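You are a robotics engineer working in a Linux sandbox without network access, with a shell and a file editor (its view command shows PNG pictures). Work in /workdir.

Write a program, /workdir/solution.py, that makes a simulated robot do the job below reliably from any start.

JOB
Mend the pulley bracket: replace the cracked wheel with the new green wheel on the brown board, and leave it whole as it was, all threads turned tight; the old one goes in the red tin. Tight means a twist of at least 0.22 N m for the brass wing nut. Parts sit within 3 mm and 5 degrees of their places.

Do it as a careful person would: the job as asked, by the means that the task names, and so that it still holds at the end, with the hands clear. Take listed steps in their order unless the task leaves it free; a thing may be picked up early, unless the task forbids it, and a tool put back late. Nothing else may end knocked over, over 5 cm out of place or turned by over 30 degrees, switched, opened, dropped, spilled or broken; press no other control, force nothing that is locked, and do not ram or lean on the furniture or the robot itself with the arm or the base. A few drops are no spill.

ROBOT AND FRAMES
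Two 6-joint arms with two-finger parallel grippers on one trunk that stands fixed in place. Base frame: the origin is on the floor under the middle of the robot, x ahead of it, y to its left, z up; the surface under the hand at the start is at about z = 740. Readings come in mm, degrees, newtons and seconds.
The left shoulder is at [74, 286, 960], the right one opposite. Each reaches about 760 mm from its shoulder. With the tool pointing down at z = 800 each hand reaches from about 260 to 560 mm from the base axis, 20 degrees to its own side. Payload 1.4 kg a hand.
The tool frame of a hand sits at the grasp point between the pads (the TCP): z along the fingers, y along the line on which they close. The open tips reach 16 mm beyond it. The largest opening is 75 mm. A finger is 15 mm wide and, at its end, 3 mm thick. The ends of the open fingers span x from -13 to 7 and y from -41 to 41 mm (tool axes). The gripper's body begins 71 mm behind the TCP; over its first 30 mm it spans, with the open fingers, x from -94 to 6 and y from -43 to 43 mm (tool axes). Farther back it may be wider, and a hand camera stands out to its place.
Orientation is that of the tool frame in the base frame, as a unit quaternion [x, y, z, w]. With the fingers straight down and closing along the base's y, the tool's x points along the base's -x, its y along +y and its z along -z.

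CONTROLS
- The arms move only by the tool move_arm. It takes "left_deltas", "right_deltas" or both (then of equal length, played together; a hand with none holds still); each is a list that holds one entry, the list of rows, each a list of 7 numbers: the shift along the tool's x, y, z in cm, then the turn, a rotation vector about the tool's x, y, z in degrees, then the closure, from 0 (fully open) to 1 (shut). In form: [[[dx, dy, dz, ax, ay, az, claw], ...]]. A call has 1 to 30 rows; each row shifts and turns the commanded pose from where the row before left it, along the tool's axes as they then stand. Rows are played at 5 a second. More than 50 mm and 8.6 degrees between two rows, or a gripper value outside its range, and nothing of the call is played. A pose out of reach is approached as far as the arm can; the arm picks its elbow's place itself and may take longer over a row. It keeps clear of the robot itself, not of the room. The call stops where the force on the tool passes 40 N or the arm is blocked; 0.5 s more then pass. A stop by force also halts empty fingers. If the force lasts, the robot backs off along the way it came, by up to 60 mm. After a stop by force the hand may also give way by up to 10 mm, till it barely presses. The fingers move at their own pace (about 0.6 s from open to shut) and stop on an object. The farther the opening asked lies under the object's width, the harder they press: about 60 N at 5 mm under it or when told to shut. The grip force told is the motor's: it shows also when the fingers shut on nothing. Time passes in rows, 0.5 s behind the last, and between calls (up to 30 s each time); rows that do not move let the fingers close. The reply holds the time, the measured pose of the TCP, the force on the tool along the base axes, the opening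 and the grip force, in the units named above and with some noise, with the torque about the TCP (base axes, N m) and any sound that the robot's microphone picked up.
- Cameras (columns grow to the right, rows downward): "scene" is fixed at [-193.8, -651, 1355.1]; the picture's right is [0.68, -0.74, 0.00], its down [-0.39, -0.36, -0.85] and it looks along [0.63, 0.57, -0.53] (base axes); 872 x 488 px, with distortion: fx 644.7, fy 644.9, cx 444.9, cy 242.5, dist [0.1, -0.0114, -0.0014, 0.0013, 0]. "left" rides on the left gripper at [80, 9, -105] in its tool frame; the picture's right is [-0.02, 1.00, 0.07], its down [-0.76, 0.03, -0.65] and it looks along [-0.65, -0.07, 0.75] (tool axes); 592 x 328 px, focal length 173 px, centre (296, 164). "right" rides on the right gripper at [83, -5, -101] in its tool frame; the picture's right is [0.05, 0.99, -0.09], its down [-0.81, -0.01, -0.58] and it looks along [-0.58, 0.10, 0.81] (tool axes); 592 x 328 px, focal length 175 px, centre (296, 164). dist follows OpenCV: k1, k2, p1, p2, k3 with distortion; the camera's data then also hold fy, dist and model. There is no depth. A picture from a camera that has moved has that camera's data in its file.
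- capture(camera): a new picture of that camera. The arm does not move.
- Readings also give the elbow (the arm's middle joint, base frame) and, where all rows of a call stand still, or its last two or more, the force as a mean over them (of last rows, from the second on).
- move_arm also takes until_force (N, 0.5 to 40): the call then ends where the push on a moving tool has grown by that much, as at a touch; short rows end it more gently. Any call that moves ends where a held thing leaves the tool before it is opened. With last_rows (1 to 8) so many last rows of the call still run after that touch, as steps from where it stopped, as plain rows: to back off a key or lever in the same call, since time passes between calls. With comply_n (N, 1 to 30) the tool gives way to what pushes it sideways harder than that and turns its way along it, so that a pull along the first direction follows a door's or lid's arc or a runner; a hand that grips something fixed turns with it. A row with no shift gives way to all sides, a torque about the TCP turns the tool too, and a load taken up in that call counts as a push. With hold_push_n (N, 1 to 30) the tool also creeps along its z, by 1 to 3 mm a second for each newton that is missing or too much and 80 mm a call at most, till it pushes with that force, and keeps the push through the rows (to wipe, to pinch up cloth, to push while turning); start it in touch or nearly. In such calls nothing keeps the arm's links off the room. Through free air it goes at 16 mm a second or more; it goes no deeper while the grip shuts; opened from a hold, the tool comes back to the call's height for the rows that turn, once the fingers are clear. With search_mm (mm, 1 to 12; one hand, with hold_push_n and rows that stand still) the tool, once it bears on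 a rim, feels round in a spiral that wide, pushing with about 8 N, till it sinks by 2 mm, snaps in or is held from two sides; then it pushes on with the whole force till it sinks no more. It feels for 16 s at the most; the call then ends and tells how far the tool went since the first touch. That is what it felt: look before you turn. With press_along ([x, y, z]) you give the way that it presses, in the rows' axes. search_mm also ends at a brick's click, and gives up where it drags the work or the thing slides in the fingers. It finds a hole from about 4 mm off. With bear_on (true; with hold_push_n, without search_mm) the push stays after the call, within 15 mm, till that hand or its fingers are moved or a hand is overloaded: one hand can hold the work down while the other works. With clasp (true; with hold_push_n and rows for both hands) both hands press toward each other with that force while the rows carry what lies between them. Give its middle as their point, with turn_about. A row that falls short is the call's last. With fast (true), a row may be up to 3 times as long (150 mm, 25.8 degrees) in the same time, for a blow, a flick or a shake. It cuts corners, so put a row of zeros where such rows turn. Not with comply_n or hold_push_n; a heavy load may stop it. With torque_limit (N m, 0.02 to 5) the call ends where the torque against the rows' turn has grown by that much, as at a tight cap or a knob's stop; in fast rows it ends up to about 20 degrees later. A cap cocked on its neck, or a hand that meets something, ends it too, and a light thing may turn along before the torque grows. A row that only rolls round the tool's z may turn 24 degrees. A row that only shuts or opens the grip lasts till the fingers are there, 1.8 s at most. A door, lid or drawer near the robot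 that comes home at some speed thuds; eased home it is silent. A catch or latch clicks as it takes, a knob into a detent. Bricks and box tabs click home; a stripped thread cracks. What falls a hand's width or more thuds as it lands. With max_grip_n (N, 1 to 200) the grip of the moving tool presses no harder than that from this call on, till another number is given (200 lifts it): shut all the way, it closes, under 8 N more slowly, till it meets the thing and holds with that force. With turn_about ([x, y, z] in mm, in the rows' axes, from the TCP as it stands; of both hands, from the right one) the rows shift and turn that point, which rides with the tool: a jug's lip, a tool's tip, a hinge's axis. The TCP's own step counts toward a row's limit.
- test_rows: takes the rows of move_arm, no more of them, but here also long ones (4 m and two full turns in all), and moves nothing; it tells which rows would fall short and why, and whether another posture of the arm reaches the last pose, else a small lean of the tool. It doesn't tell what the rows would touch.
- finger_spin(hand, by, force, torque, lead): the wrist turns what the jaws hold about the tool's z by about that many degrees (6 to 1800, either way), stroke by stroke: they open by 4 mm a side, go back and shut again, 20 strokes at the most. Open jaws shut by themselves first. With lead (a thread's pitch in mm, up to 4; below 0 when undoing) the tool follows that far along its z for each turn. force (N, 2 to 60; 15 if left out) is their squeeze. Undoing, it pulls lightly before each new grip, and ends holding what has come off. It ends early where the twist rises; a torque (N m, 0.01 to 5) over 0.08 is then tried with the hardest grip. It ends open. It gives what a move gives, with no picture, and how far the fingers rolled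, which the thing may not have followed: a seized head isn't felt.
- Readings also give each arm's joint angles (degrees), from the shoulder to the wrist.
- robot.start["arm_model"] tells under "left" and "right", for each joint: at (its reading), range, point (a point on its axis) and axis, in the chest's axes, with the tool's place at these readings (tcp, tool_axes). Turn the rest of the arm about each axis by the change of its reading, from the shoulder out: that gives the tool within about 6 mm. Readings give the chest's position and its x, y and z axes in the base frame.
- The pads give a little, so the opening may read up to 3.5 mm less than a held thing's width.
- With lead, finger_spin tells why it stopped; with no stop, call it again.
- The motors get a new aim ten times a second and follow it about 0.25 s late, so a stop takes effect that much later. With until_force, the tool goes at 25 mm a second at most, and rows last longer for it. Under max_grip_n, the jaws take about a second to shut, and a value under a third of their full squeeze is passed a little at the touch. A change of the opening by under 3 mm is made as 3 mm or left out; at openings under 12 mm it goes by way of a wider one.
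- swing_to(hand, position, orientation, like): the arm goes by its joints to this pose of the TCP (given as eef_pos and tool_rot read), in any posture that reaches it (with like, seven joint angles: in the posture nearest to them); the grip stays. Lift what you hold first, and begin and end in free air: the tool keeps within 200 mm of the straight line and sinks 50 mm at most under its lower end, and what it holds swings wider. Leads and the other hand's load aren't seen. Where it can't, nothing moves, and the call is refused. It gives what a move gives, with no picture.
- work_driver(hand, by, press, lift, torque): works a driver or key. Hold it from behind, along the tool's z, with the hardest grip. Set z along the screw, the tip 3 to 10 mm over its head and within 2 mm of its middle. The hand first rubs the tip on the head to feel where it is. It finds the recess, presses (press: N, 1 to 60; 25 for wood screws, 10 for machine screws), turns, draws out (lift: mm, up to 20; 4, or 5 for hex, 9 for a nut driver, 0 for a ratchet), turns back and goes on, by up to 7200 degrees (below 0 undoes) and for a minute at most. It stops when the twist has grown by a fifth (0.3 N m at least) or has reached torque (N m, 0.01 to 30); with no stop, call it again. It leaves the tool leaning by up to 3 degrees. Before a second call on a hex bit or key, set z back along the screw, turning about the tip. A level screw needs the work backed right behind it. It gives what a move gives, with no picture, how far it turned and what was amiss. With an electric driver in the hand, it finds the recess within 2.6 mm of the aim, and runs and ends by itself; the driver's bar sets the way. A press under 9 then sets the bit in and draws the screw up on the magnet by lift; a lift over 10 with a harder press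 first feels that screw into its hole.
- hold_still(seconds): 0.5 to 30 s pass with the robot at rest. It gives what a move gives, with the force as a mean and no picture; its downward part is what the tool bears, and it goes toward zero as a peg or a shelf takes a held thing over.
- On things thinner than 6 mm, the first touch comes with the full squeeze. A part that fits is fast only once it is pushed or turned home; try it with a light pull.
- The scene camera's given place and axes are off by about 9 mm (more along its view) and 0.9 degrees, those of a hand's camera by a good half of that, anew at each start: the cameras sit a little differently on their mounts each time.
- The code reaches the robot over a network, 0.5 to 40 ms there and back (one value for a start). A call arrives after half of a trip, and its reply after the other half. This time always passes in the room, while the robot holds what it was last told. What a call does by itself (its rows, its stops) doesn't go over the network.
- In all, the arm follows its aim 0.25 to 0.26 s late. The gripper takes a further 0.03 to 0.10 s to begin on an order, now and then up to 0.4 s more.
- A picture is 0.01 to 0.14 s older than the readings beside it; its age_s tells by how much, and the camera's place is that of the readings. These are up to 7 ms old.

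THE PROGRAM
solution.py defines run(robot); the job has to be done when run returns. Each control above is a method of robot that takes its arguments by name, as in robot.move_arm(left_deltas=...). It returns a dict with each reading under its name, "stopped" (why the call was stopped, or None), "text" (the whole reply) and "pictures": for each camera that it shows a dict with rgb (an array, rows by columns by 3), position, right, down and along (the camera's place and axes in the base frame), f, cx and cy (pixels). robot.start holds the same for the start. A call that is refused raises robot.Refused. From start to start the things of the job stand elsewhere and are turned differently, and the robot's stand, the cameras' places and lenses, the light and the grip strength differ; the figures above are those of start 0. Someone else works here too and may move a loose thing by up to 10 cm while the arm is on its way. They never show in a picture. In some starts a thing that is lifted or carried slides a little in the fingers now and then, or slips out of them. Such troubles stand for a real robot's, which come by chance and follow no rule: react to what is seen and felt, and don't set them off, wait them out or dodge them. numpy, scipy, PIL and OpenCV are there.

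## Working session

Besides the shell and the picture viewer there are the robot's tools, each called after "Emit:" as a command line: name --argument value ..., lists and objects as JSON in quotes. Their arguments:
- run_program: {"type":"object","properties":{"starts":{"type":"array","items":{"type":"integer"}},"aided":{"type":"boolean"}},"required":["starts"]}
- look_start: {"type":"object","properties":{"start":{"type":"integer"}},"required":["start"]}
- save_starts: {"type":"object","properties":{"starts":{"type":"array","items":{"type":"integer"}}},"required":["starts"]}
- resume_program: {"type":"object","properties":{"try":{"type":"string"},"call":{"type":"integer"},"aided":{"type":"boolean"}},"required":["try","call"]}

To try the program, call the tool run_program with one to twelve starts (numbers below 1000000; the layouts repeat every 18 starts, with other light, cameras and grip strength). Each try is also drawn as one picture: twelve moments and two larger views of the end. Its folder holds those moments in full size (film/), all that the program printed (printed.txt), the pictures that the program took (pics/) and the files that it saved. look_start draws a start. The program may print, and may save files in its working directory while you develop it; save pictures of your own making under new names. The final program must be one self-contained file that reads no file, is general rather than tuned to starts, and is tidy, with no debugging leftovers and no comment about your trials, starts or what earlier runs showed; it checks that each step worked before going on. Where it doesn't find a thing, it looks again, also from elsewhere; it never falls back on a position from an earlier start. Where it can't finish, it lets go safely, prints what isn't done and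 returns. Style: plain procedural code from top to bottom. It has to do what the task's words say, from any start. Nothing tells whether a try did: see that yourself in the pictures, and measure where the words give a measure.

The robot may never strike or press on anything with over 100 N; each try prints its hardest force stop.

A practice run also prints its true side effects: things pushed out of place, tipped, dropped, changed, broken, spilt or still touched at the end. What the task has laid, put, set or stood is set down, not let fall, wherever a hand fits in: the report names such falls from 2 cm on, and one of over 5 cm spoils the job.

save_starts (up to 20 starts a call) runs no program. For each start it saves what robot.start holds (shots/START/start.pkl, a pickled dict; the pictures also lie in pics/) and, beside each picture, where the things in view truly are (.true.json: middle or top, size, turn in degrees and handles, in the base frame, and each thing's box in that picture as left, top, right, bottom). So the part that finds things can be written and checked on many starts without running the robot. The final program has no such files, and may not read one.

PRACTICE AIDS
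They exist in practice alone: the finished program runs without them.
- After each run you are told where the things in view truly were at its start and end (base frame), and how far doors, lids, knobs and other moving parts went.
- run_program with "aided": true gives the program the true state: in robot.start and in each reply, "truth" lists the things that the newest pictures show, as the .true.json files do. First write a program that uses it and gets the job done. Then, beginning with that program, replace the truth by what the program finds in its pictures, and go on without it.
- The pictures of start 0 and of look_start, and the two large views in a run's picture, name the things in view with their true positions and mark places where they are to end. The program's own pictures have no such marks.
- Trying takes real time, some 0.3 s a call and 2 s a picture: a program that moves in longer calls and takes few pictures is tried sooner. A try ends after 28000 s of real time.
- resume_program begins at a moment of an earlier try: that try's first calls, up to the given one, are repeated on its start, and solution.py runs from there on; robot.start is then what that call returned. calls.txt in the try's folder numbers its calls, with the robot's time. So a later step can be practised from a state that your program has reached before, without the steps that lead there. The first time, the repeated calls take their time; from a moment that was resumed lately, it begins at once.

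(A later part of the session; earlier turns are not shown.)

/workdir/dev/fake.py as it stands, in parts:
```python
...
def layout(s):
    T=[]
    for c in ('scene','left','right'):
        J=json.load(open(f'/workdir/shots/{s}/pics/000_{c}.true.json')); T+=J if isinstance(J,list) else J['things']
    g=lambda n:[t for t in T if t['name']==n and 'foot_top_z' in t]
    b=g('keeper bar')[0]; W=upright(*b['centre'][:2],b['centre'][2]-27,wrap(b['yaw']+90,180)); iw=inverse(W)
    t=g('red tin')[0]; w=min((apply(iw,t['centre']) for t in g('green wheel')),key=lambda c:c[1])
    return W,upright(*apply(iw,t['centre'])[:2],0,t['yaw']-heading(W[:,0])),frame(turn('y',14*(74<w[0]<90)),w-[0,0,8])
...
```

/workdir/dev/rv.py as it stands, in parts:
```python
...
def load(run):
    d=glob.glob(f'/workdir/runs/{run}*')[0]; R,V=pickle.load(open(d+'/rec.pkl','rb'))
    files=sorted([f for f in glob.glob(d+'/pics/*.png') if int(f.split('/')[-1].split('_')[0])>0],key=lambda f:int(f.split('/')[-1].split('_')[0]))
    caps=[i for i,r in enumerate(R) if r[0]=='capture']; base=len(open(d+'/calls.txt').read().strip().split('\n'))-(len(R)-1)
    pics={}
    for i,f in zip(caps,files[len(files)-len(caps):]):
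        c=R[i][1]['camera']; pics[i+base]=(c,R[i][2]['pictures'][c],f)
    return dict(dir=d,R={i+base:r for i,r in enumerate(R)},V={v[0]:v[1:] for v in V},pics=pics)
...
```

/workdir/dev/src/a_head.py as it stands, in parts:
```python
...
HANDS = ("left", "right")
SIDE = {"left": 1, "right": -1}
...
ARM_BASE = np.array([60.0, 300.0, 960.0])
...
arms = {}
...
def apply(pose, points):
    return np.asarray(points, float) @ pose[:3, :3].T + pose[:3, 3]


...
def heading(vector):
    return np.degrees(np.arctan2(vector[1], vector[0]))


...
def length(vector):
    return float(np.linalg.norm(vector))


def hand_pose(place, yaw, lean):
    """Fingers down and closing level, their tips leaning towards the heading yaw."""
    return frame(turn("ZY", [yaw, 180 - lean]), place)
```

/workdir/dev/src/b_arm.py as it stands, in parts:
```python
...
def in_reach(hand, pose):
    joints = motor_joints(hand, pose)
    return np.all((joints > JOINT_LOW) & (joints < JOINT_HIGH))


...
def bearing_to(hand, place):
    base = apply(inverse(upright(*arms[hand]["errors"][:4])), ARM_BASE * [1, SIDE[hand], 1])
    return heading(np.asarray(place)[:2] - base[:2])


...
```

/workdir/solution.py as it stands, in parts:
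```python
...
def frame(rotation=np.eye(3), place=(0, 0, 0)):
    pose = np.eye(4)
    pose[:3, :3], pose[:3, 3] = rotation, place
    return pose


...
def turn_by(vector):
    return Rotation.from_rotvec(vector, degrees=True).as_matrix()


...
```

```bash
cd /workdir && dev/lg 015_start5 170 | tail -45; echo; dev/lg 015_start6 230 | tail -22
```

```text
[74 80s] look left 0.95 882 [-0.31 -0.08 0.34 -0.1 0.02 -0.01]
[74 80s] grip left cap 14.00 1.00 [0.6 154.8 55.5] y0 t0 err [0.6 -0.5 0] 0 T0 [0.2 0 -10.7]
[75 81s] pull 3 [([-0.4, 0.5, 35, 0.3, 0])] at [0.8 154.9 66.2] dq [0.4 0.2 -0.2] F [-2.5 1.2 -2.8] 0.00 op 13.90
[76 82s] pull 6 [([-0.4, 0.5, 35, 0.3, 0])] at [1 154.9 67.2] dq [0.8 0.1 -0.2] F [-5.7 2.2 -9.2] -0.01 op 13.90
[77 82s] pull 9 [([-0.4, 0.5, 35, 0.3, 0])] at [1.1 154.7 67.9] dq [1 0.1 -0.2] F [6.1 -1.1 -9.3] -0.03 op 13.90
[78 83s] >> heard: pop
[78 83s] pull 12 [([-0.4, 0.5, 35, 0.3, 0])] at [0.9 154.7 74] dq [0.7 0.1 -0.2] F [0.7 -0.3 -2.1] -0.01 op 13.90
[82 92s] look left 0.98 744 [0.09 1.44 0.73 0.07 0.22 -0.01]
[82 92s] load left cap 0.94 13 1.00 [1.1 -0.6 -1 -1.5 -3.2 0] [-119.8 196.7 14.4] y-1 t0 err [-0.3 -0.7 -0.1] 0 T1
[84 94s] push l 12.7>12.5 F0.9
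[85 95s] push l 10.7>11.3 F0.7
[86 95s] push l 8.7>10.6 F7.4
[90 98s] look left 0.97 726 [0.26 0.79 -1.35 -0.07 0.01 -0.02]
[90 98s] see left cap 1.00 30 [-119.9 195.2 0] y0 t0 err [-0.3 -0.2 -0.5] 0 T0
[90 98s] CHECKPOINT 90
[90 98s] fork 0
[92 102s] look left 0.94 598 [0.27 -3.09 -0.65 -0.08 0 -0.07]
[94 104s] look left 0.95 1019 [-1.71 0.17 1.34 0.06 -0.09 0.01]
[96 106s] look left 0.94 701 [2.91 0.59 -1.39 -0.04 0.08 0.05]
[97 106s] look left 0.95 704 [1.11 0.58 -0.46 -0.01 0.05 0.04]
[97 106s] nut 0.81 [0 155 30.7] y1 t0 err [0 -0.3 -1.3] 1 T0
[99 109s] look left 0.95 569 [-0.94 1.53 1.44 -0.04 -0.31 0.07]
[102 112s] >> stopped in row 3 (left hand): the torque grew by the amount asked; the commanded pose is now the measured one
[102 112s] seated True -71.11 [([-1, -155.2, 42, 0.3, 0]), ([0, 155.3, 42, -3.7, 0])] at [0.1 156.1 40.4] dq [0 0 0] F [2.6 0 2.3] -0.09 op 14.80
[103 113s] tighten -72.61 -3.70 at [-0.6 154.8 40.3] dq [0.7 0.1 1.3] F [-1.9 1.6 0.5] 0.05 op 14.80
[104 114s] tighten -74.11 -4.70 at [-0.6 155 40.2] dq [0.3 0.1 1.9] F [-5 1 0.4] 0.16 op 14.80
[105 114s] tighten -75.61 -5.70 at [-0.8 155.1 40.4] dq [-0.2 0.2 2.3] F [0.8 0.1 0.6] 0.19 op 14.80
[106 115s] tighten -77.11 -5.70 at [-0.7 154.9 40.7] dq [-0.3 0.2 2.1] F [5.7 -1.1 0.8] 0.23 op 14.80
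[107 116s] tighten -78.61 -5.70 at [-0.7 155 40.3] dq [0.3 0.2 2.5] F [1.4 -0.1 1.5] 0.19 op 14.80
[108 117s] tighten -80.11 -6.70 at [-0.9 155.1 40.2] dq [0.5 0.3 2.2] F [-5.2 1.4 -0.5] 0.16 op 14.70
[109 118s] tighten -81.61 -6.70 at [-1.1 155.2 40.1] dq [-0.2 0.2 1.7] F [-6.6 2 -0.7] 0.04 op 14.70
[110 118s] tighten -83.11 -6.70 at [-0.8 155.3 40.4] dq [0.2 0.1 1.6] F [1 -1.2 1.5] 0.14 op 14.60
[111 119s] tighten -84.61 -6.70 at [-0.7 155.8 41] dq [0.1 0.2 1.5] F [5.3 -1 0.9] 0.14 op 14.60
[112 120s] tighten -86.11 -6.70 at [-0.6 156.6 41] dq [0.1 0.2 1.6] F [5.5 -0.6 0.1] 0.11 op 14.60
[113 121s] tighten -87.61 -6.70 at [-0.9 156.7 40.7] dq [-0.5 0.2 1.4] F [-3.3 1.2 -1.4] 0.05 op 14.40
[114 122s] tighten -89.11 -6.70 at [-1.1 156.2 40.6] dq [0.1 0.3 1.6] F [-1.3 0.2 0.2] 0.05 op 14.30
[115 122s] tighten -90.61 -6.70 at [-1.2 156.3 40.8] dq [-0.4 0.3 1.3] F [-4.4 2.2 -1.7] 0.01 op 14.10
[116 123s] tighten -92.11 -6.70 at [-1.1 156.3 40.7] dq [0.3 0.1 1.2] F [0.4 -0.6 3] 0.01 op 14.10
[117 124s] tighten -93.61 -6.70 at [-1.3 156.4 40.8] dq [-0.2 0.1 1.3] F [-4.5 1.2 -1.2] -0.01 op 14.00
[118 124s] tighten -95.11 -6.70 at [-1.3 155.7 40.5] dq [0.6 0.2 1.5] F [-2.6 0.6 -0.1] 0.06 op 13.90
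[119 125s] tighten -96.61 -6.70 at [-1.3 156.5 40.5] dq [-0.3 0.1 1.5] F [-4.8 0.7 -1.1] 0.12 op 13.90
[120 126s] tighten -98.11 -6.70 at [-1.3 155.7 40.7] dq [0 0.2 2.3] F [-2.7 1.5 0.5] 0.14 op 13.90
[121 127s] tighten -99.61 -7.70 at [-1.6 156.5 40.3] dq [0.1 0.1 2.4] F [-6 0.9 1.6] 0.33 op 13.90
[122 128s] tighten -101.11 -8.70 at [-1.9 155.9 41.3] dq [0.3 0.2 2.7] F [0.3 -1.1 0.4] 0.26 op 13.90
[125 131s] real 328.48 cpu 6.57

[24 37s] ===== pull the right cap off
[26 39s] look right 0.88 771 [-1.55 -1.8 -1.14 -0.23 0.15 -0.18]
[29 41s] look right 0.88 816 [0.32 -2.45 0.96 -0.1 0.16 -0.21]
[31 44s] >> left hand out of reach, approached as far as the arm can: row 10 (row 10: the arm would meet the other arm; short by 12.0 mm and 0.0 degrees)
[31 44s] Traceback (most recent call last):
 File "solution.py", line 1460, in run
 _run(r)
 ~~~~^^^
 File "solution.py", line 1413, in run
 note('=====',title); step(*args); checkpoint()
 ~~~~^^^^^^^
 File "solution.py", line 1114, in remove_cap
 resting = {OTHER[hand]: hold_down(OTHER[hand])}
 ~~~~~~~~~^^^^^^^^^^^^^
 File "solution.py", line 1095, in hold_down
 travel(raised({hand: pose}, height))
 ~~~~~~^^^^^^^^^^^^^^^^^^^^^^^^^^^^^^
 File "solution.py", line 305, in travel
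 raise Failed("a move was cut short")
<run_path>.Failed: a move was cut short

[31 44s] real 56.62 cpu 15.50
```

```bash
cd /workdir && ls runs runs/015_start5 && python3 - <<'E'
import pickle
R,V=pickle.load(open('runs/015_start5/rec.pkl','rb'))
for t in R[-1][2].get('truth',[]):
    if 'nut' in t['name'] or 'stud' in t['name'] or 'foot_top_z' not in t: print(t)
print(R[-1][2]['text'])
E
cat dev/fake.py
```

```text
runs:
002_start8
003_start0
003_start13
003_start2
003_start6
004_start12
005_start8
006_start8
007_start8
008_start8
009_start8
010_start8
011_start8
012_start8
013_start8
014_start8
015_start1
015_start5
015_start6

runs/015_start5:
calls.txt
film
film.png
log.txt
marks.pkl
pics
printed.txt
rec.pkl
solution.py
{'name': 'brass wing nut', 'centre': [505.0, 166.0, 794.0], 'size': [40.0, 16.0, 20.0], 'yaw': -93.0, 'tilt': 0, 'foot_top_z': [784.0, 804.0]}
{'name': 'brass wing nut', 'centre': [535.0, -143.0, 794.0], 'size': [40.0, 16.0, 20.0], 'yaw': -84.0, 'tilt': 0, 'foot_top_z': [784.0, 804.0]}
{'name': 'red tin', 'top': [451.0, 342.0, 756.0], 'size': [100.0, 80.0], 'yaw': -95.0}
time_s: 131.0
left_eef_pos: [506.4, 170.8, 823.3]
left_tool_rot: [0.825, 0.549, -0.127, 0.032]
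left_wrist_force: [-0.7, 0.6, -1.6]
left_ft_torque: [-0.02, -0.03, 0.0]
left_opening: 23.9
left_grip_force: 0.1
left_joint angles: [16.5, 56.0, 0.0, 56.9, 73.8, 76.4, -97.0]
left_elbow: [289.0, 232.1, 1108.1]
right_eef_pos: [462.9, -210.8, 874.2]
right_tool_rot: [-0.023, 0.989, 0.006, 0.149]
right_wrist_force: [0.8, 0.6, -0.1]
right_ft_torque: [0.04, 0.01, 0.0]
right_opening: 0.0
right_grip_force: 39.3
right_joint angles: [12.5, 28.0, 0.0, 93.4, 41.7, 92.6, 9.5]
right_elbow: [201.0, -268.9, 1192.9]
left joints allow a turn about the tool's z of: [20.0, -50.0]
chest position: [0.2, -0.1, 960.1]
chest axes: [[1.0, 0.0, 0.0], [0.0, 1.0, 0.0], [0.0, 0.0, 1.0]]
"""crude offline stand-in: python3 dev/fake.py START [event...]; writes tmp/fake/START/log.txt.  events: drop:NAME:K[:side] move:NAME slide:NAME"""
import sys,os,json,pickle; sys.path.insert(0,'/workdir'); os.environ['OMP_NUM_THREADS']=os.environ['OPENBLAS_NUM_THREADS']='1'
import solution as S
from solution import *
cv2.setNumThreads(1)
COL={'cap':(25,25,28),'nut':(200,140,35),'bar':(200,200,212),'wheel':(50,140,95),'tin':(200,65,60)}
def layout(s):
    T=[]
    for c in ('scene','left','right'):
        J=json.load(open(f'/workdir/shots/{s}/pics/000_{c}.true.json')); T+=J if isinstance(J,list) else J['things']
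    g=lambda n:[t for t in T if t['name']==n and 'foot_top_z' in t]
    b=g('keeper bar')[0]; W=upright(*b['centre'][:2],b['centre'][2]-27,wrap(b['yaw']+90,180)); iw=inverse(W)
    t=g('red tin')[0]; w=min((apply(iw,t['centre']) for t in g('green wheel')),key=lambda c:c[1])
    return W,upright(*apply(iw,t['centre'])[:2],0,t['yaw']-heading(W[:,0])),frame(turn('y',14*(74<w[0]<90)),w-[0,0,8])
class Fake:
    class Refused(Exception): pass
    def __init__(s,n,events):
        s.rng=np.random.default_rng(n); s.s0=pickle.load(open(f'/workdir/shots/{n%18}/start.pkl','rb')); s.W,tin,new=layout(n%18); s.t=0; s.ev=[e.split(':') for e in events]; s.warn=set()
        s.P={'bar':['bar',shift(0,0,BAR_SEAT)],'tin':['tin',tin],'new':['wheel',new]}
        for y in AXLES: s.P['old' if y==-33 else 'w%d'%y]=['wheel',shift(0,y,6)]
        s.H={}; s.thread={}; s.stuck={}
        for h in HANDS:
            s.P[h+'cap']=['cap',shift(0,SIDE[h]*155,CAP_SEAT)]; s.P[h+'nut']=['nut',shift(0,SIDE[h]*155,NUT_SEAT)]; s.thread[h]=0.; s.stuck[h+'cap']=True
            T=frame(Rotation.from_quat(s.s0[h+'_tool_rot']).as_matrix(),s.s0[h+'_eef_pos'])
            s.H[h]=dict(cmd=T,dz=0,op=75.,load=None,tq=0,off=np.r_[0,0,0,s.rng.uniform(-3.5,3.5,3)],mount=inverse(T@shift(*PINCH))@camera_pose(s.s0['pictures'][h]))
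        s.start=s.reply()
    def true(s,h): A=s.H[h]; return shift(z=A['dz'])@inverse(s.W)@forward(h,joints_for(h,A['cmd']@shift(*PINCH))+A['off'])
    def say(s,*a):
        if a[:2] not in s.warn: s.warn.add(a[:2]); S.note('!!FAKE',*a)
    def reply(s,stop=None):
        r={'stopped':stop,'text':'time_s','time_s':s.t,'pictures':{}}
        for h,A in s.H.items():
            r.update({h+'_eef_pos':(A['cmd'][:3,3]+[0,0,A['dz']]).round(1),h+'_tool_rot':Rotation.from_matrix(A['cmd'][:3,:3]).as_quat().round(3),h+'_opening':A['op'],h+'_wrist_force':[0,0,round(3.2*A['dz']+s.rng.normal(0,.5),1)],h+'_ft_torque':[0,0,round(A['tq'],2)]})
        nm=lambda n,k:{'old':'cracked wheel'}.get(n,{'wheel':'green wheel','cap':'thread cap','nut':'brass wing nut','bar':'keeper bar','tin':'red tin'}[k])
        r['truth']=[dict(name=nm(n,k),centre=apply(s.W@p,[0,0,{'cap':8.5,'nut':10,'bar':4,'wheel':8,'tin':15}[k]]),yaw=heading((s.W@p)[:,0])-90*(k!='tin'),tilt=tilt(p),foot_top_z=0) for n,(k,p) in s.P.items()]
        return r
    def support(s,n,k,p):
        x,y=p[:2,3]; on=abs(x)<3
        if k=='wheel': return 6 if on and abs(y)<110 else 4 if length(p[:2,3]-s.P['tin'][1][:2,3])<25 else floor_at(p[:3,3])
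        return {'bar':BAR_SEAT,'nut':THREAD_TOP,'cap':CAP_SEAT}[k] if on else 0
    def row(s,h,row):
        A=s.H[h]; before=s.true(h); A['cmd']=A['cmd']@frame(turn_by(row[3:6]),np.array(row[:3])*10); A['dz']=0; T=s.true(h); want=75*(1-row[6])
        q=joints_for(h,A['cmd']@shift(*PINCH))
        for j in range(6):
            if not (16 if j==2 else JOINT_LOW[j]-1)<q[j]<JOINT_HIGH[j]+1: s.say('reach '+h,j,q.round(0),T[:3,3].round(0))
        if A['load'] and want>A['op']: A['load']=None
        if not A['load']:
            for n,(k,p) in s.P.items():
                d=apply(inverse(p),T[:3,3])
                if k!='tin' and want<GRASPS[k][1]<A['op'] and abs(d[0])<6 and abs(d[1])<(170 if k=='bar' else 6) and 0<d[2]<16: A.update(load=n,grip=inverse(T)@p,op=GRASPS[k][1]-1)
        nut=s.P[h+'nut']; onstud=length(nut[1][:2,3]-[0,SIDE[h]*155])<3 and nut[1][2,3]<40; da=0
        if not A['load']:
            A['op']=want; A['tq']=0
            if abs(T[0,3])<45 and want<5 and abs(T[1,3])<140 and s.P['bar'][1][2,3]>20: A['dz']=max(0,40.5-T[2,3])
            if onstud and length(T[:2,3]-nut[1][:2,3])<6 and T[2,3]<nut[1][2,3]+26:
                o=wrap(heading(T[:,1])-heading(nut[1][:,0]),180); o0=wrap(heading(before[:,1])-heading(nut[1][:,0]),180)
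                if before[2,3]>=nut[1][2,3]+26 and abs(o)>50: s.say('fork on wing',int(s.t),o)
                da=o-np.clip(o,-55,45)
        else:
            n=A['load']; k,p=s.P[n]; new=T@A['grip']
            if k=='nut' and onstud and s.thread[h]<2160:
                A['dz']=p[2,3]-new[2,3]; da=wrap(heading(T[:,1])-heading(before[:,1]))
            else:
                A['dz']=max(0,s.support(n,k,new)-new[2,3])
                if s.stuck.get(n):
                    A['dz']=CAP_SEAT-new[2,3]
                    if A['dz']<-6: s.stuck[n]=False; A['dz']=0
                elif k=='cap' and new[2,3]>40 and A['dz']>4: s.stuck[n]=True
                s.P[n][1]=s.true(h)@A['grip']
                for e in list(s.ev):
                    if e[1]==n and e[0] in('drop','slide') and length(T[:2,3]-before[:2,3])>5:
                        e[2]=int(e[2])-1
                        if e[2]<=0:
                            s.ev.remove(e); s.say(e[0],n)
                            if e[0]=='slide': A['grip']=shift(1.5,0,2.5)@A['grip']; break
                            for B in s.H.values():
                                if B['load']==n: B['load']=None; B['op']=0
                            s.P[n][1]=upright(min(new[0,3],-60),new[1,3]+10,0,s.rng.uniform(-1,1)*(5 if k=='bar' else 180))
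                            if len(e)>3: s.P[n][1]=s.P[n][1]@frame(turn('y',float(e[3])),(0,0,float(e[4])))
                            return 'the held thing left the tool'
        if da:
            s.thread[h]=min(s.thread[h]+da,2160); A['tq']=max(-s.thread[h],0)*.03
            if s.thread[h]<-8 and not A['load']: s.say('fork hit seat',h); da+=-8-s.thread[h]; s.thread[h]=-8
            nut[1]=upright(0,SIDE[h]*155,NUT_SEAT+s.thread[h]/288,heading(nut[1][:,0])+da)
        for e in list(s.ev):
            if e[0]=='move' and length(T[:3,3]-s.P[e[1]][1][:3,3])<70: s.ev.remove(e); s.P[e[1]][1]=shift(float(e[2]),float(e[3]))@s.P[e[1]][1]; s.P[e[1]][1][2,3]=floor_at(s.P[e[1]][1][:3,3]); s.say('moved',e[1])
    def move_arm(s,fast=False,torque_limit=None,**kw):
        D={h:kw[h+'_deltas'][0] for h in HANDS if h+'_deltas' in kw}; n=len(list(D.values())[0]); assert all(len(d)==n for d in D.values()) and 0<n<=30
        for d in D.values():
            for r in d:
                if length(r[:3])>5*(1+2*fast) or length(r[3:6])>8.6*(1+2*fast) or not 0<=r[6]<=1: raise s.Refused('row '+str(r))
        s.t+=.5
        for i in range(n):
            s.t+=.2
            for h,d in D.items():
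                stop=s.row(h,d[i])
                if stop or torque_limit and s.H[h]['tq']>torque_limit: return s.reply(stop or 'torque')
        return s.reply()
    def hold_still(s,seconds): s.t+=seconds; return s.reply()
    def capture(s,camera):
        A=s.H[camera]; p0=s.s0['pictures'][camera]; C=inverse(s.true(camera)@A['mount']); K=2; v={'f':p0['f']*K,'centre':np.array([296,164])*K-.5}
        B=[(b,C,(165,115,85) if i==0 else (215,160,115) if b['corners'][:,2].max()==5.7 else (160,165,175)) for i,b in enumerate(SHAPES['bracket'])]
        B+=[(b,C@p@shift(z=.02*(i>0)),(225,205,180) if n=='old' and not i else (60,60,60) if i and k!='nut' else COL[k]) for n,(k,p) in s.P.items() for i,b in enumerate(SHAPES[k])]
        B+=[(solid((np.vstack([FINGER,[7.5,0,-45]])+[0,A['op']/2,0])*[1,q,1]-PINCH,False),inverse(A['mount']),(35,35,35)) for q in (-1,1)][:0]
        im=np.full((328*K,592*K,3),(185,160,135),'u1'); Z=np.zeros(im.shape[:2],'f4')
        for b,T,col in B:
            eye=np.r_[inverse(T)[:3,3],1]
            for pl in b['planes'][b['planes']@eye>0]:
                Q=apply(T,b['corners'][np.abs(b['corners']@pl[:3]+pl[3])<5e-3]); f,k=Q[Q[:,2]>10],Q[Q[:,2]<=10]
                if len(f)==0 or len(Q)<3: continue
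                Q=np.vstack([f]+[a+(c-a)*(10-a[2])/(c[2]-a[2]) for a in f for c in k]); u=project(v,Q)
                x0,y0=np.maximum(u.min(0).astype(int),0); x1,y1=np.minimum(u.max(0).astype(int)+2,[592*K,328*K])
                if x1<=x0 or y1<=y0: continue
                xs,ys=np.arange(x0,x1,dtype='f4')[None],np.arange(y0,y1,dtype='f4')[:,None]; H=cv2.convexHull(u.astype('f4'))[:,0]; m=np.ones((y1-y0,x1-x0),bool)
                if len(H)<3: continue
                for a,c in zip(H,np.roll(H,-1,0)): m&=(c[0]-a[0])*(ys-a[1])>=(c[1]-a[1])*(xs-a[0])
                n=T[:3,:3]@pl[:3]; w=(n[0]*(xs-v['centre'][0])/v['f']+n[1]*(ys-v['centre'][1])/v['f']+n[2])/(n@Q[0])*(.7 if col==COL['tin'] else 1)*(.5 if b is SHAPES['bracket'][0] else 1)
                m&=w>Z[y0:y1,x0:x1]; Z[y0:y1,x0:x1][m]=w[m]; im[y0:y1,x0:x1][m]=np.array(col)*(.72+.28*abs((inverse(C)[:3,:3]@n)[2]))
        for q in (-1,1): cv2.fillPoly(im,[(project(v,apply(inverse(A['mount']),(np.vstack([FINGER,[-60,20,-70],[-60,0,-70]])+[0,A['op']/2,0])*[1,q,1]-PINCH))*16).astype('i4')],(35,35,35),shift=4)
        im=cv2.GaussianBlur(cv2.resize(im,(592,328),interpolation=cv2.INTER_AREA),(0,0),.5); cv2.imwrite('last.png',im[...,::-1])
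        G=shift(z=A['dz'])@A['cmd']@shift(*PINCH)@A['mount']
        return {'text':'taken','pictures':{camera:dict(rgb=im,position=G[:3,3],right=G[:3,0],down=G[:3,1],along=G[:3,2],f=p0['f'],cx=296,cy=164)}}
if __name__=='__main__':
    n=int(sys.argv[1]); d=f'/workdir/tmp/fake/{n}'; os.makedirs(d,exist_ok=True); os.chdir(d); F=Fake(n,sys.argv[2:]); S.run(F)
    L=open('log.txt').read().split('\n')
    print(n,'t %.0f'%F.t,[l for l in L if '] =====' in l][-1],'thread',[int(t) for t in F.thread.values()],'caps',list(F.stuck.values()),*['\n   '+l[:150] for l in L if '!!' in l])
```

```bash
cd /workdir && for r in 013 014; do echo == $r; dev/lg ${r}_start8 150 | grep -v look | head -60 | cut -c1-150; done | tail -90
```

```text
[134 264s] 23 [-5 -155.9 49 -25.6 0] [13.29 -150.53 63.45] [2.5 1.4 -2.8]
[135 268s] 24 [-5 -155.9 49 -25.6 0] [13.37 -149.94 62.44] [3.9 1.2 -1]
[136 273s] 25 [-5 -155.9 49 -25.6 0] [13.22 -150.81 63.18] [0.9 1.2 -2.2]
[137 278s] 26 [-6 -155.9 49 -25.6 0] [13.23 -150.72 63.45] [7.1 3.2 -4.2]
[138 283s] 27 [-6 -155.9 49 -25.6 0] [12.62 -150.41 63.75] [8.2 3.9 -2.9]
[139 287s] 28 [-6 -155.9 49 -25.6 0] [12.2 -150.66 62.8] [-0.7 -0.7 -2]
[140 292s] 29 [-6 -155.9 49 -25.6 0] [12.41 -151.15 62.94] [8.1 4.4 -2.1]
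[141 292s] CHECKPOINT 141
[142 297s] 30 [-7 -155.8 49 -25.6 0] [11.64 -150.32 63.55] [3.1 0.6 -4.1]
[143 302s] 31 [-7 -155.8 49 -25.6 0] [11.59 -151.75 62.96] [-2 -0.3 -1]
[144 307s] 32 [-7 -155.8 49 -25.6 0] [11.53 -150.59 62.47] [8.1 3.8 -2.6]
[145 312s] 33 [-7 -155.8 49 -25.6 0] [11.53 -150.64 61.48] [-0.8 0.1 -2.9]
[146 316s] 34 [-8 -155.8 49 -25.6 0] [11.58 -151.05 61.41] [6.9 3.4 -3.3]
[147 321s] 35 [-8 -155.8 49 -25.6 0] [11.16 -150.95 60.53] [1.5 1.2 -2.2]
[148 326s] 36 [-8.1 -156.8 49 -26.6 0] [10.55 -151.06 62.09] [0.9 0.9 -3.7]
[149 330s] 37 [-8.1 -156.8 49 -26.6 0] [10.22 -150.91 61.37] [2.9 2.1 -3.8]
[150 335s] 38 [-9.1 -156.7 49 -26.6 0] [11.06 -151.96 60.27] [2.4 1.4 -2.2]
[151 340s] 39 [-9.1 -156.7 49 -26.6 0] [10.7 -151.85 59.85] [1.9 1.3 -0.7]
[152 340s] CHECKPOINT 152
[153 345s] 40 [-9.1 -156.7 49 -26.6 0] [10.14 -151.52 60.38] [1.7 -0.2 0.5]
[154 350s] 41 [-9.1 -156.7 49 -26.6 0] [10.28 -151.86 59.74] [1.3 1.1 -2.2]
[155 354s] 42 [-10.1 -156.7 49 -26.6 0] [9.95 -152.07 60.2] [3.1 2.4 -0.9]
[156 359s] 43 [-10.1 -156.7 49 -26.6 0] [12.61 -149.39 59.21] [5.8 2.3 -1]
[157 364s] 44 [-9.1 -156.7 49 -169.6 0] [-6.66 -159.33 59.29] [-1.1 -1.5 -0.4]
[158 369s] 45 [-8.1 -156.8 50 -64.6 6] [-9.97 -151.8 59.16] [0.4 3.9 0.4]
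[159 373s] 46 [-9.1 -156.7 50 -64.6 6] [-10.43 -151.75 59.42] [-0.9 2.2 0.2]
[160 378s] 47 [-10.1 -156.7 49 116.4 0] [21.41 -147.7 61.96] [7.6 5.7 -2.3]
[161 383s] 48 [-10.2 -158.7 49 -150.6 0] [4.39 -142.41 57.67] [1.1 4.2 -2.8]
[162 388s] 49 [-10.2 -158.7 50 -64.6 6] [-10.6 -151.67 57.67] [2.6 4.8 1.3]
[163 388s] CHECKPOINT 163
[164 393s] 50 [-11.1 -157.7 49 118.4 0] [20.18 -146.52 60.04] [5.4 2.4 -2.5]
== 014
[105 149s] [-1 -155.1 48 174.4 0] [-1.24 1.89 0.3]
[106 154s] [-1 -155.1 49 -5.6 0] [1.09 1.31 -2.38]
[107 159s] [-1 -155.1 49 176.4 0] [-0.57 -0.17 -0.13]
[108 163s] [-1 -155.1 49 -60.6 0] [-0.11 0.18 -0.45]
[109 163s] 0.28
[114 169s] [-1 -156.1 49 -60.6 0] at [0.19 -154.54 48.51] dq [0.02 0.01 0.12 -0.08 0.16 0.01] F [0.9 -0.2 0.1] [-0.02 0.03 0.01] op 15.00
[116 170s] [-1 -156.1 53 -60.6 0] at [0.83 -155.19 52.71] dq [0.06 -0.41 0.42 -0.19 -0.01 0.12] F [0.9 -0.1 -1.7] [0.01 -0.04 -0.03] op 15.00
[117 172s] [-2 -156.1 90 -60.6 0] at [0.07 -155.28 89.97] dq [0.02 -0.16 0.29 -0.31 -0.02 0.09] F [0.6 0.6 -1.8] [-0.02 -0.02 -0.01] op 15.00
[121 174s] 0 [-2 -156.1 82 -60.6 0]
[122 177s] >> stopped in row 7 (right hand): the force on the tool changed by as much as was asked; the commanded pose now lies on the row's line, as 
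[122 177s] [-2 -156.1 67 -60.6 0] at [0.43 -154.98 67.18] dq [0 0 0 0 0 0] F [1.6 -0.5 -0.8] [-0.02 0.01 0.01] op 15.00
[127 182s] 1 [-2 -156.1 83 -60.6 0]
[128 183s] [-2 -156.1 70 -60.6 0] at [0.37 -155.75 68.89] dq [0.11 0.13 0.01 -0.28 0.15 0.01] F [0 0 0.5] [-0.02 0.05 0.03] op 15.00
[133 188s] -1 [-1 -156.1 84 -60.6 0]
[134 189s] >> stopped in row 3 (right hand): the force on the tool changed by as much as was asked; the commanded pose now lies on the row's line, as 
[134 189s] [-1 -156.1 84 -60.6 0] at [-0.4 -154.68 82.55] dq [0 0 0 0 0 0] F [0.5 0.7 -1.3] [0 0.02 0.01] op 15.00
[139 194s] 2.50 [1 -156.2 81 -60.6 0]
[140 195s] >> stopped in row 3 (right hand): the force on the tool changed by as much as was asked; the commanded pose now lies on the row's line, as 
[140 195s] [1 -156.2 80 -60.6 0] at [2.47 -154.68 79.28] dq [0 0 0 0 0 0] F [-1.5 -1.3 -0.9] [-0.02 -0.03 -0.03] op 15.00
[141 215s] >> the right tool went since the first touch: [0.5, 0.2, -1.7]
[141 215s] [0 -155.2 49 -61.6 0] at [1.9 -154.49 44.71] dq [0.15 -2.91 -3.36 6.14 0.24 -1.1] F [-2.9 -2.3 7] [0.02 0 0.06] op 15.00
[143 216s] >> stopped in row 2 (right hand): the force on the tool changed by as much as was asked; the commanded pose now lies on the row's line, as 
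[143 216s] [0 -155.2 49 -60.6 0] at [1.67 -153.57 45.96] dq [0 0 0 0 0 0] F [-3.5 -2.2 0.2] [0.01 0.04 0.05] op 15.00
[146 219s] [0 -155.2 49 -60.6 0]
[146 219s] CHECKPOINT 146
[147 224s] [0 -155.2 48 100.4 0] [0 -1.05 -2.27]
[148 229s] [0 -155.2 47 -91.6 0] [-1.34 -1.86 -1.51]
[149 234s] [0 -155.2 47 77.4 0] [-0.05 -0.85 -1.43]
[150 238s] [0 -155.2 46 -117.6 0] [0.78 -0.77 -1.48]
[151 243s] [0 -155.2 45 61.4 0] [-1.63 -0.69 -2.73]
[152 248s] [0 -155.2 45 -120.6 0] [-0.38 -0.64 -2.7]
[153 253s] [0 -155.2 44 61.4 0] [0.68 -0.81 -2.96]
[154 257s] [0 -155.2 43 -118.6 0] [0.27 -1.28 -0.66]
[155 262s] [0 -155.2 43 61.4 0] [-0.59 -0.49 -2.74]
[156 267s] [0 -155.2 42 -118.6 0] [1.07 -0.92 -2.77]
[156 267s] CHECKPOINT 156
[158 277s] -102.13 [0 -155.2 42 64.4 0] at [2.96 -155.9 42.47] dq [-0.07 -0.47 0.72 -0.18 -0.81 -0.13] F [-3.2 -2.4 -0.1] [-0.04 -0.03 0.08] op 25.20
[161 290s] >> stopped in row 26 (right hand): the torque grew by the amount asked; the commanded pose is now the measured one
[161 290s] -68.48 [-1 -155.1 41 -65.6 0] at [8.08 -154.76 43.23] dq [0 0 0 0 0 0] F [2.1 0.9 2] [-0.03 -0.02 0.02] op 25.90
[161 290s] CHECKPOINT 161
[162 291s] -69.48 [-1 -155.1 41 -65.6 0] at [6.24 -154.49 42.96] dq [0.15 -0.07 0.05 1.37 -0.28 0.62] F [-0.7 -0.8 -1.8] [-0.06 0.01 0.05] op 25.90
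[163 292s] -70.48 [-1 -155.1 41 -65.6 0] at [6.31 -154.58 42.95] dq [0.16 0.05 -0.19 1.71 -0.23 1.07] F [1.9 0.2 0.1] [0 0 0.08] op 25.90
[164 293s] -71.48 [-1 -155.1 41 -65.6 0] at [6.28 -154.32 43.19] dq [0.12 0.04 -0.1 1.6 -0.29 0.98] F [1.7 -1.8 -0.4] [0.05 -0.02 0.11] op 26.20
[165 294s] -72.48 [-1 -155.1 41 -65.6 0] at [6.27 -154.35 42.69] dq [0.05 0.03 -0.2 1.76 -0.46 1.12] F [-1.2 -2.5 1] [0.02 0.03 0.12] op 26.20
[166 296s] -73.48 [-1 -155.1 41 -66.6 0] at [6.53 -154.41 43.05] dq [0.09 0.26 -0.54 2.16 -0.39 1.19] F [4.4 0.6 3.1] [-0.08 0.14 0.15] op 26.20
[167 297s] -74.48 [-1 -155.1 41 -66.6 0] at [6.88 -154.73 43.15] dq [0.17 -0.15 0.23 1.4 -0.35 1.31] F [1.7 -1.7 0.2] [0.02 0.02 0.22] op 26.20
[168 298s] -75.48 [-1 -155.1 41 -66.6 0] at [6.91 -155.12 43.16] dq [0.17 -0.03 0.04 1.57 -0.43 1.34] F [1.3 0 1.1] [-0.05 0 0.1] op 26.20
[169 299s] -76.48 [-1 -155.1 41 -66.6 0] at [6.88 -155.41 43.63] dq [0.16 0.16 -0.2 1.76 -0.55 1.4] F [5.1 1 0] [-0.01 0.1 0.14] op 26.20
[170 300s] -79.48 [-1 -155.1 41 -67.6 0] at [6.6 -156.15 43.24] dq [0.29 0.03 -0.04 1.51 -0.43 1.43] F [-2.4 -3.2 -1.3] [-0.02 0 0.24] op 26.20
[171 301s] -82.48 [-1 -155.1 41 -67.6 0] at [7 -156.36 43.64] dq [0.25 0.29 -0.42 1.9 -0.66 1.35] F [1.3 -1.6 1.7] [-0.1 0.11 0.13] op 26.20
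[172 302s] -85.48 [-1 -155.1 41 -67.6 0] at [7.21 -157.03 43.99] dq [0.25 0.4 -0.53 1.98 -0.86 1.42] F [1.1 -2.4 1] [-0.01 0.14 0.15] op 26.20
[173 304s] -88.48 [-1 -155.1 41 -67.6 0] at [7.42 -158.04 44.18] dq [0.27 -0.06 0.36 0.96 -1.17 1.15] F [-0.6 -3.3 0] [-0.03 -0.01 0.04] op 26.20
[174 305s] -91.48 [-1 -155.1 41 -67.6 0] at [7.45 -158.9 43.62] dq [0.28 0.1 -0.06 1.27 -1.41 0.7] F [-2.1 -5.4 0.7] [-0.03 0.02 0.15] op 25.90
[175 306s] -94.48 [-1 -155.1 41 -67.6 0] at [7.6 -159.3 43.73] dq [0.38 0.3 -0.4 1.68 -1.32 1.22] F [2 -3 3.3] [0.01 0.11 0.13] op 25.90
[176 308s] >> stopped in row 3 (right hand): the held thing left the tool; the commanded pose is now the measured one
[176 308s] -97.48 [-1 -155.1 41 -67.6 0] at [8.93 -162.37 44.66] dq [0 0 0 0 0 0] F [0.2 -0.7 0.5] [0.01 -0.04 0.02] op 24.80
[177 309s] -100.48 [-1 -155.1 41 -67.6 0] at [6.86 -161.3 44.63] dq [0.3 0.11 0.15 0.6 -1.99 0.62] F [2.6 -3.9 1.5] [-0.02 0.02 0.08] op 24.80
[177 309s] real 416.09 cpu 2.71
```

```bash
cd /workdir && cat > tmp/r1.py <<'E'
import sys; sys.path.insert(0,'/workdir'); sys.path.insert(0,'/workdir/dev')
from fake import *
for n in range(18):
    W,_,_=layout(n); out=[]
    for h in HANDS:
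        arms[h]={'errors':np.r_[W[:3,3],heading(W[:,0]),0,0,0,0,0,0.7],'rest':np.zeros(6)}
        p=(0,SIDE[h]*155); b=bearing_to(h,p); d=length(apply(W,[*p,0])[:2]-ARM_BASE[:2]*[1,SIDE[h]])
        s='%s d%.0f b%.0f'%(h[0],d,b)
        for lean,z in((0,70),(15,70),(25,70),(35,70),(25,44)):
            ok=[a for a in range(-120,121,5) if in_reach(h,hand_pose((*p,z),b+a,lean))]
            s+=' | %s'%('%d..%d'%(ok[0],ok[-1]) + ('*' if len(ok)!=(ok[-1]-ok[0])//5+1 else '') if ok else '-')
        out.append(s)
    print(n,'yaw%.0f'%heading(W[:,0]),*out,sep='   ')
E
python3 tmp/r1.py
```

```text
0   yaw-6   l d541 b-29 | - | - | -65..65 | -70..70 | -70..70   r d411 b3 | -120..120 | -115..115 | -110..110 | -105..105 | -110..110
1   yaw-10   l d563 b-22 | - | - | -45..45 | -60..60 | -50..50   r d423 b9 | -120..120 | -115..115 | -110..110 | -105..105 | -110..110
2   yaw-2   l d509 b-17 | -120..120* | -115..115 | -95..95 | -90..90 | -100..100   r d485 b17 | -120..120* | -115..115 | -110..110 | -100..100 | -110..110
3   yaw-2   l d469 b-14 | -120..120 | -115..115 | -110..110 | -105..105 | -110..110   r d467 b22 | -120..120 | -115..115 | -110..110 | -105..105 | -110..110
4   yaw0   l d511 b-21 | -120..120* | -100..100 | -90..90 | -85..85 | -95..95   r d487 b12 | -120..120* | -115..115 | -105..105 | -95..95 | -110..110
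5   yaw6   l d464 b-23 | -120..120 | -115..115 | -110..110 | -105..105 | -110..110   r d502 b12 | -120..120* | -115..115 | -100..100 | -90..90 | -105..105
6   yaw14   l d346 b-11 | -120..120 | -115..115 | -110..110 | -100..100 | -110..110   r d528 b23 | -120..120* | -55..55 | -75..75 | -80..80 | -80..80
7   yaw-2   l d453 b-23 | -120..120 | -115..115 | -110..110 | -105..105 | -110..110   r d411 b16 | -120..120 | -115..115 | -110..110 | -105..105 | -110..110
8   yaw3   l d399 b-14 | -120..120 | -115..115 | -110..110 | -100..100 | -110..110   r d461 b25 | -120..120 | -115..115 | -110..110 | -105..105 | -110..110
9   yaw0   l d413 b-13 | -120..120 | -115..115 | -110..110 | -105..105 | -110..110   r d450 b26 | -120..120 | -115..115 | -110..110 | -105..105 | -110..110
10   yaw14   l d385 b-25 | -120..120 | -115..115 | -110..110 | -100..100 | -110..110   r d507 b13 | -120..120* | -115..115 | -95..95 | -90..90 | -100..100
11   yaw-13   l d498 b-16 | -120..120* | -115..115 | -100..100 | -90..90 | -105..105   r d372 b22 | -120..120 | -115..115 | -110..110 | -100..100 | -110..110
12   yaw-3   l d463 b-19 | -120..120 | -115..115 | -110..110 | -105..105 | -110..110   r d431 b19 | -120..120 | -115..115 | -110..110 | -105..105 | -110..110
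13   yaw-12   l d519 b-13 | -120..120* | -80..80 | -85..85 | -80..80 | -85..85   r d413 b23 | -120..120 | -115..115 | -110..110 | -105..105 | -110..110
14   yaw-9   l d472 b-13 | -120..120* | -115..115 | -110..110 | -100..100 | -110..110   r d405 b25 | -120..120 | -115..115 | -110..110 | -105..105 | -110..110
15   yaw5   l d415 b-25 | -120..120 | -115..115 | -110..110 | -105..105 | -110..110   r d442 b15 | -120..120 | -115..115 | -110..110 | -105..105 | -110..110
16   yaw1   l d516 b-31 | -120..120* | -95..95 | -90..90 | -85..85 | -90..90   r d454 b3 | -120..120 | -115..115 | -110..110 | -105..105 | -110..110
17   yaw9   l d437 b-25 | -120..120 | -115..115 | -110..110 | -105..105 | -110..110   r d499 b11 | -120..120* | -115..115 | -105..105 | -95..95 | -110..110
```

```bash
cd /workdir && dev/lg 015_start1 170 | sed -n '/pull the left cap/,/fork/p' | head -40; python3 - <<'E'
import pickle,numpy as np
np.set_printoptions(precision=1,suppress=True,linewidth=200)
R,V=pickle.load(open('/workdir/runs/015_start1/rec.pkl','rb'))
for i,(n,kw,r) in enumerate(R):
    if n=='move_arm' and 56<i<82:
        print(i,[k[0]+str(len(kw[k][0])) for k in kw if 'deltas' in k],np.array(r['left_eef_pos']),np.array(r['left_wrist_force']),np.sum(kw['left_deltas'][0],0)[:3]*10 if 'left_deltas' in kw else '')
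E
```

```text
[53 60s] ===== pull the left cap off
[55 62s] look left 0.89 1072 [4.09 -1.22 1.73 -0.58 -0.51 0.35]
[58 64s] look left 0.91 1116 [-1.81 0.96 2.62 0.05 -0.27 -0.02]
[61 69s] look right 0.97 1259 [0.14 -1.95 -0.51 -0.47 0.05 0.03]
[63 71s] look right 0.96 1303 [0.09 0.02 0.04 -0.02 -0.07 -0.04]
[66 73s] push r 40.5>42.9 F0.3
[67 74s] push r 38.5>40.7 F0.3
[68 74s] push r 36.5>39.1 F3.8
[69 76s] hold 15 5 at [-0.4 14.6 38.6] dq [0.5 0 0.1] F [-1.2 -0.3 5.8] 0.03 op 0.00
[70 77s] hold 15 10 at [0 14 37.8] dq [0.6 0.2 0.2] F [1.4 -0.2 10.5] -0.01 op 0.00
[71 78s] hold 15 15 at [-1 14.1 37.3] dq [1.5 0.2 0.2] F [-0.1 0.2 12.6] 0.01 op 0.00
[72 79s] hold 15 20 at [-1.4 13.7 36.5] dq [2 0.3 0.1] F [-0.9 0.7 13.9] 0.02 op 0.00
[73 80s] hold 15 25 at [-2.2 12.7 35.7] dq [2.2 0.2 0.1] F [-0.3 1 18.2] -0.01 op 0.00
[74 81s] hold 15 30 at [-3.9 12.7 34.6] dq [3.1 0.3 0.1] F [1.9 0.5 20.3] -0.02 op 0.00
[76 83s] look left 0.89 1038 [-0.12 -0.01 -0.93 0.04 0.13 0.05]
[76 83s] grip left cap 13.90 0.77 [-0.4 154.5 55.5] y0 t0 err [-0.4 -0.5 -1] 0 T0 [1.4 -1.2 -5.8]
[77 84s] pull 3 [([-1.1, 0.3, 35, -0.6, 0])] at [-1.2 156.4 63.6] dq [0.5 0.1 0] F [8.3 -4.6 -0.6] 0.02 op 13.80
[78 85s] pull 6 [([-1.1, 0.3, 35, -0.6, 0])] at [-1.4 156.8 63.9] dq [0.4 0.2 0] F [-3.9 1.4 -4.8] -0.01 op 13.90
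[79 86s] pull 9 [([-1.1, 0.3, 35, -0.6, 0])] at [-1.5 156.5 64.6] dq [0.8 0.2 0.1] F [-1 1.4 -6] -0.01 op 13.90
[80 86s] pull 12 [([-1.1, 0.3, 35, -0.6, 0])] at [-1.7 156.2 64.9] dq [0.3 0.2 0.1] F [-8 5.6 -10.7] -0.01 op 13.90
[81 87s] >> heard: pop
[81 87s] pull 15 [([-1.1, 0.3, 35, 0.4, 0])] at [0.8 154.9 79.4] dq [0.2 0.1 0.1] F [-6.1 4.6 -1.4] -0.01 op 13.90
[85 96s] look left 0.93 849 [-2.36 1.32 2.69 0.39 0.96 0.17]
[85 96s] load left cap 0.80 11 1.00 [2.4 -0.8 -1.4 -0.2 -0.6 0.1] [-121.1 195.9 16.5] y-1 t1 err [-3.7 0.3 3] 0 T1
[87 98s] push l 9.2>11.9 F4.8
[91 101s] look left 0.93 791 [0.16 1.5 -0.4 0.09 0.22 0.07]
[91 101s] see left cap 1.00 33 [-116 194.3 0] y-1 t0 err [1.2 -1.2 -0.5] 0 T0
[91 101s] CHECKPOINT 91
[91 101s] fork 12
57 ['l3'] [534.    4.7 819.9] [-4.6  2.9 -0.4] [ 9.2 -0.2 24.3]
59 ['l1'] [536.    4.4 815.9] [-6.4  3.6  0.1] [-0.6  0.2  3.5]
60 ['r17'] [536.2   4.1 816.4] [-3.9  2.1  0.5] 
62 ['r3'] [536.2   4.1 816.4] [-4.1  2.  -1.1] 
64 ['r1'] [536.1   4.1 816.3] [-4.9  3.2 -0.1] 
65 ['r1'] [536.2   4.1 816.4] [-3.9  2.5  0.2] 
66 ['r1'] [536.2   4.1 816.4] [-3.7  2.2 -0.1] 
67 ['r1'] [536.2   4.1 816.4] [-4.1  3.2  0.1] 
68 ['r1'] [536.2   4.1 816.4] [-3.3  3.  -0.1] 
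69 ['r3'] [536.2   4.1 816.4] [-3.9  2.5  0.1] 
70 ['r3'] [536.2   4.1 816.4] [-3.4  2.7  0.6] 
71 ['r3'] [536.2   4.1 816.4] [-3.3  2.6  0. ] 
72 ['r3'] [536.2   4.1 816.4] [-3.8  2.8 -0.5] 
73 ['r3'] [536.2   4.1 816.4] [-3.7  2.   0.1] 
74 ['r3'] [536.2   4.1 816.4] [-4.   2.5 -0.2] 
75 ['l2'] [534.3   5.1 813.6] [-3.2  1.1  0.2] [0. 0. 0.]
77 ['l1'] [534.8   5.7 814.9] [ 8.3 -4.6 -0.6] [-1.   0.1 -2.8]
78 ['l1'] [534.7   6.1 815.3] [-3.9  1.4 -4.8] [-1.1  0.  -2.8]
79 ['l1'] [534.6   5.9 816. ] [-1.   1.4 -6. ] [-1.   0.  -2.9]
80 ['l1'] [534.3   5.6 816.4] [ -8.    5.6 -10.7] [-1.1  0.  -2.8]
81 ['l1'] [536.3   4.  830.6] [-6.1  4.6 -1.4] [-1.   0.  -2.8]
```

```bash
cd /workdir && python3 - <<'E'
import pickle,numpy as np,sys
sys.path.insert(0,'.')
from solution import *
np.set_printoptions(precision=1,suppress=True,linewidth=200)
for run in ('015_start1','015_start5'):
  R,V=pickle.load(open(f'/workdir/runs/{run}/rec.pkl','rb'))
  P=lambda r,h: frame(Rotation.from_quat(r[h+'_tool_rot']).as_matrix(),r[h+'_eef_pos'])
  aim={h:P(R[0][2],h) for h in HANDS}; last=R[0][2]
  for i,(n,kw,r) in enumerate(R):
    if n!='move_arm': continue
    for h in HANDS:
        if h+'_deltas' in kw:
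            for row in kw[h+'_deltas'][0]: aim[h]=aim[h]@frame(turn_by(row[3:6]),np.array(row[:3])*10)
            if 'max_grip_n' in kw or (run[-1]=='1' and h=='left' and 50<i<90): print(run[-1],i,h[0],len(kw[h+'_deltas'][0]),'G' if 'max_grip_n' in kw else '',(P(r,h)-aim[h])[:3,3],'moved',np.array(r[h+'_eef_pos'])-last[h+'_eef_pos'],r[h+'_opening'],r[h+'_grip_force'])
    last=r
E
```

```text
1 36 r 2 G [-1.4  0.1  0.1] moved [-1.1 -0.1 -0.8] 14.0 33.2
1 51 r 2 G [-0.   0.3  0.7] moved [0.  0.  0.1] 31.9 0.0
1 54 l 6  [0.3 0.4 0.9] moved [ 66.1 -78.4 -17. ] 32.0 0.1
1 56 l 3  [-0.6  0.3 -1. ] moved [-5.7  2.4 -4.7] 32.0 0.1
1 57 l 3  [-0.2 -0.2  1.4] moved [  0.8  -0.7 -23.6] 32.0 0.0
1 59 l 1  [0.1 0.3 0.4] moved [ 2.  -0.3 -4. ] 32.0 0.0
1 75 l 2 G [-1.6  1.  -1.9] moved [-1.9  1.  -2.8] 13.9 34.6
1 77 l 1  [-1.   1.5 -3.6] moved [0.5 0.6 1.3] 13.8 33.8
1 78 l 1  [-1.1  1.9 -6.2] moved [-0.1  0.4  0.4] 13.9 34.9
1 79 l 1  [-1.1  1.7 -8.5] moved [-0.1 -0.2  0.7] 13.9 33.8
1 80 l 1  [ -1.4   1.4 -11.1] moved [-0.3 -0.3  0.4] 13.9 34.6
1 81 l 1  [ 0.7 -0.2  0.1] moved [ 2.  -1.6 14.2] 13.9 35.0
1 84 l 14  [ 0.9 -1.1  1.2] moved [-109.5   63.8  -62.9] 13.9 34.6
1 86 l 3  [-0.  -1.2  2.4] moved [ -0.7  -0.7 -10.3] 13.9 34.3
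1 87 l 1  [-0.1 -1.1  4. ] moved [-0.1  0.  -0.4] 13.9 34.1
1 88 l 1  [-0.2 -1.3  3.1] moved [ 0.  -0.1  0.2] 13.9 34.8
1 89 l 2 G [1.8 0.9 3.4] moved [2.  2.2 0.3] 31.8 0.0
1 104 l 2 G [-14.5   5.4  33.8] moved [ 1.1 -0.9  2.9] 14.0 59.2
1 125 l 2 G [-14.4  13.1  42.6] moved [-0.3 -0.2 -9.3] 23.9 0.1
5 35 r 2 G [-0.4 -0.2  0.4] moved [ 0.4 -0.6 -0.7] 14.0 39.8
5 51 r 2 G [-0.4  0.4  1. ] moved [ 0.4  0.4 -0.8] 32.1 0.1
5 73 l 2 G [1.2 0.7 0.4] moved [ 0.3  0.5 -0.8] 14.0 41.0
5 88 l 2 G [-0.5  0.2  0.9] moved [-0.2  0.4 -0.5] 31.9 0.0
5 101 l 2 G [ 0.2  0.3 -0. ] moved [-0.2  0.1 -0.4] 14.8 50.8
5 124 l 2 G [-0.3  2.  -0.5] moved [ 0.9 -0.5 -0.1] 23.9 0.4
```

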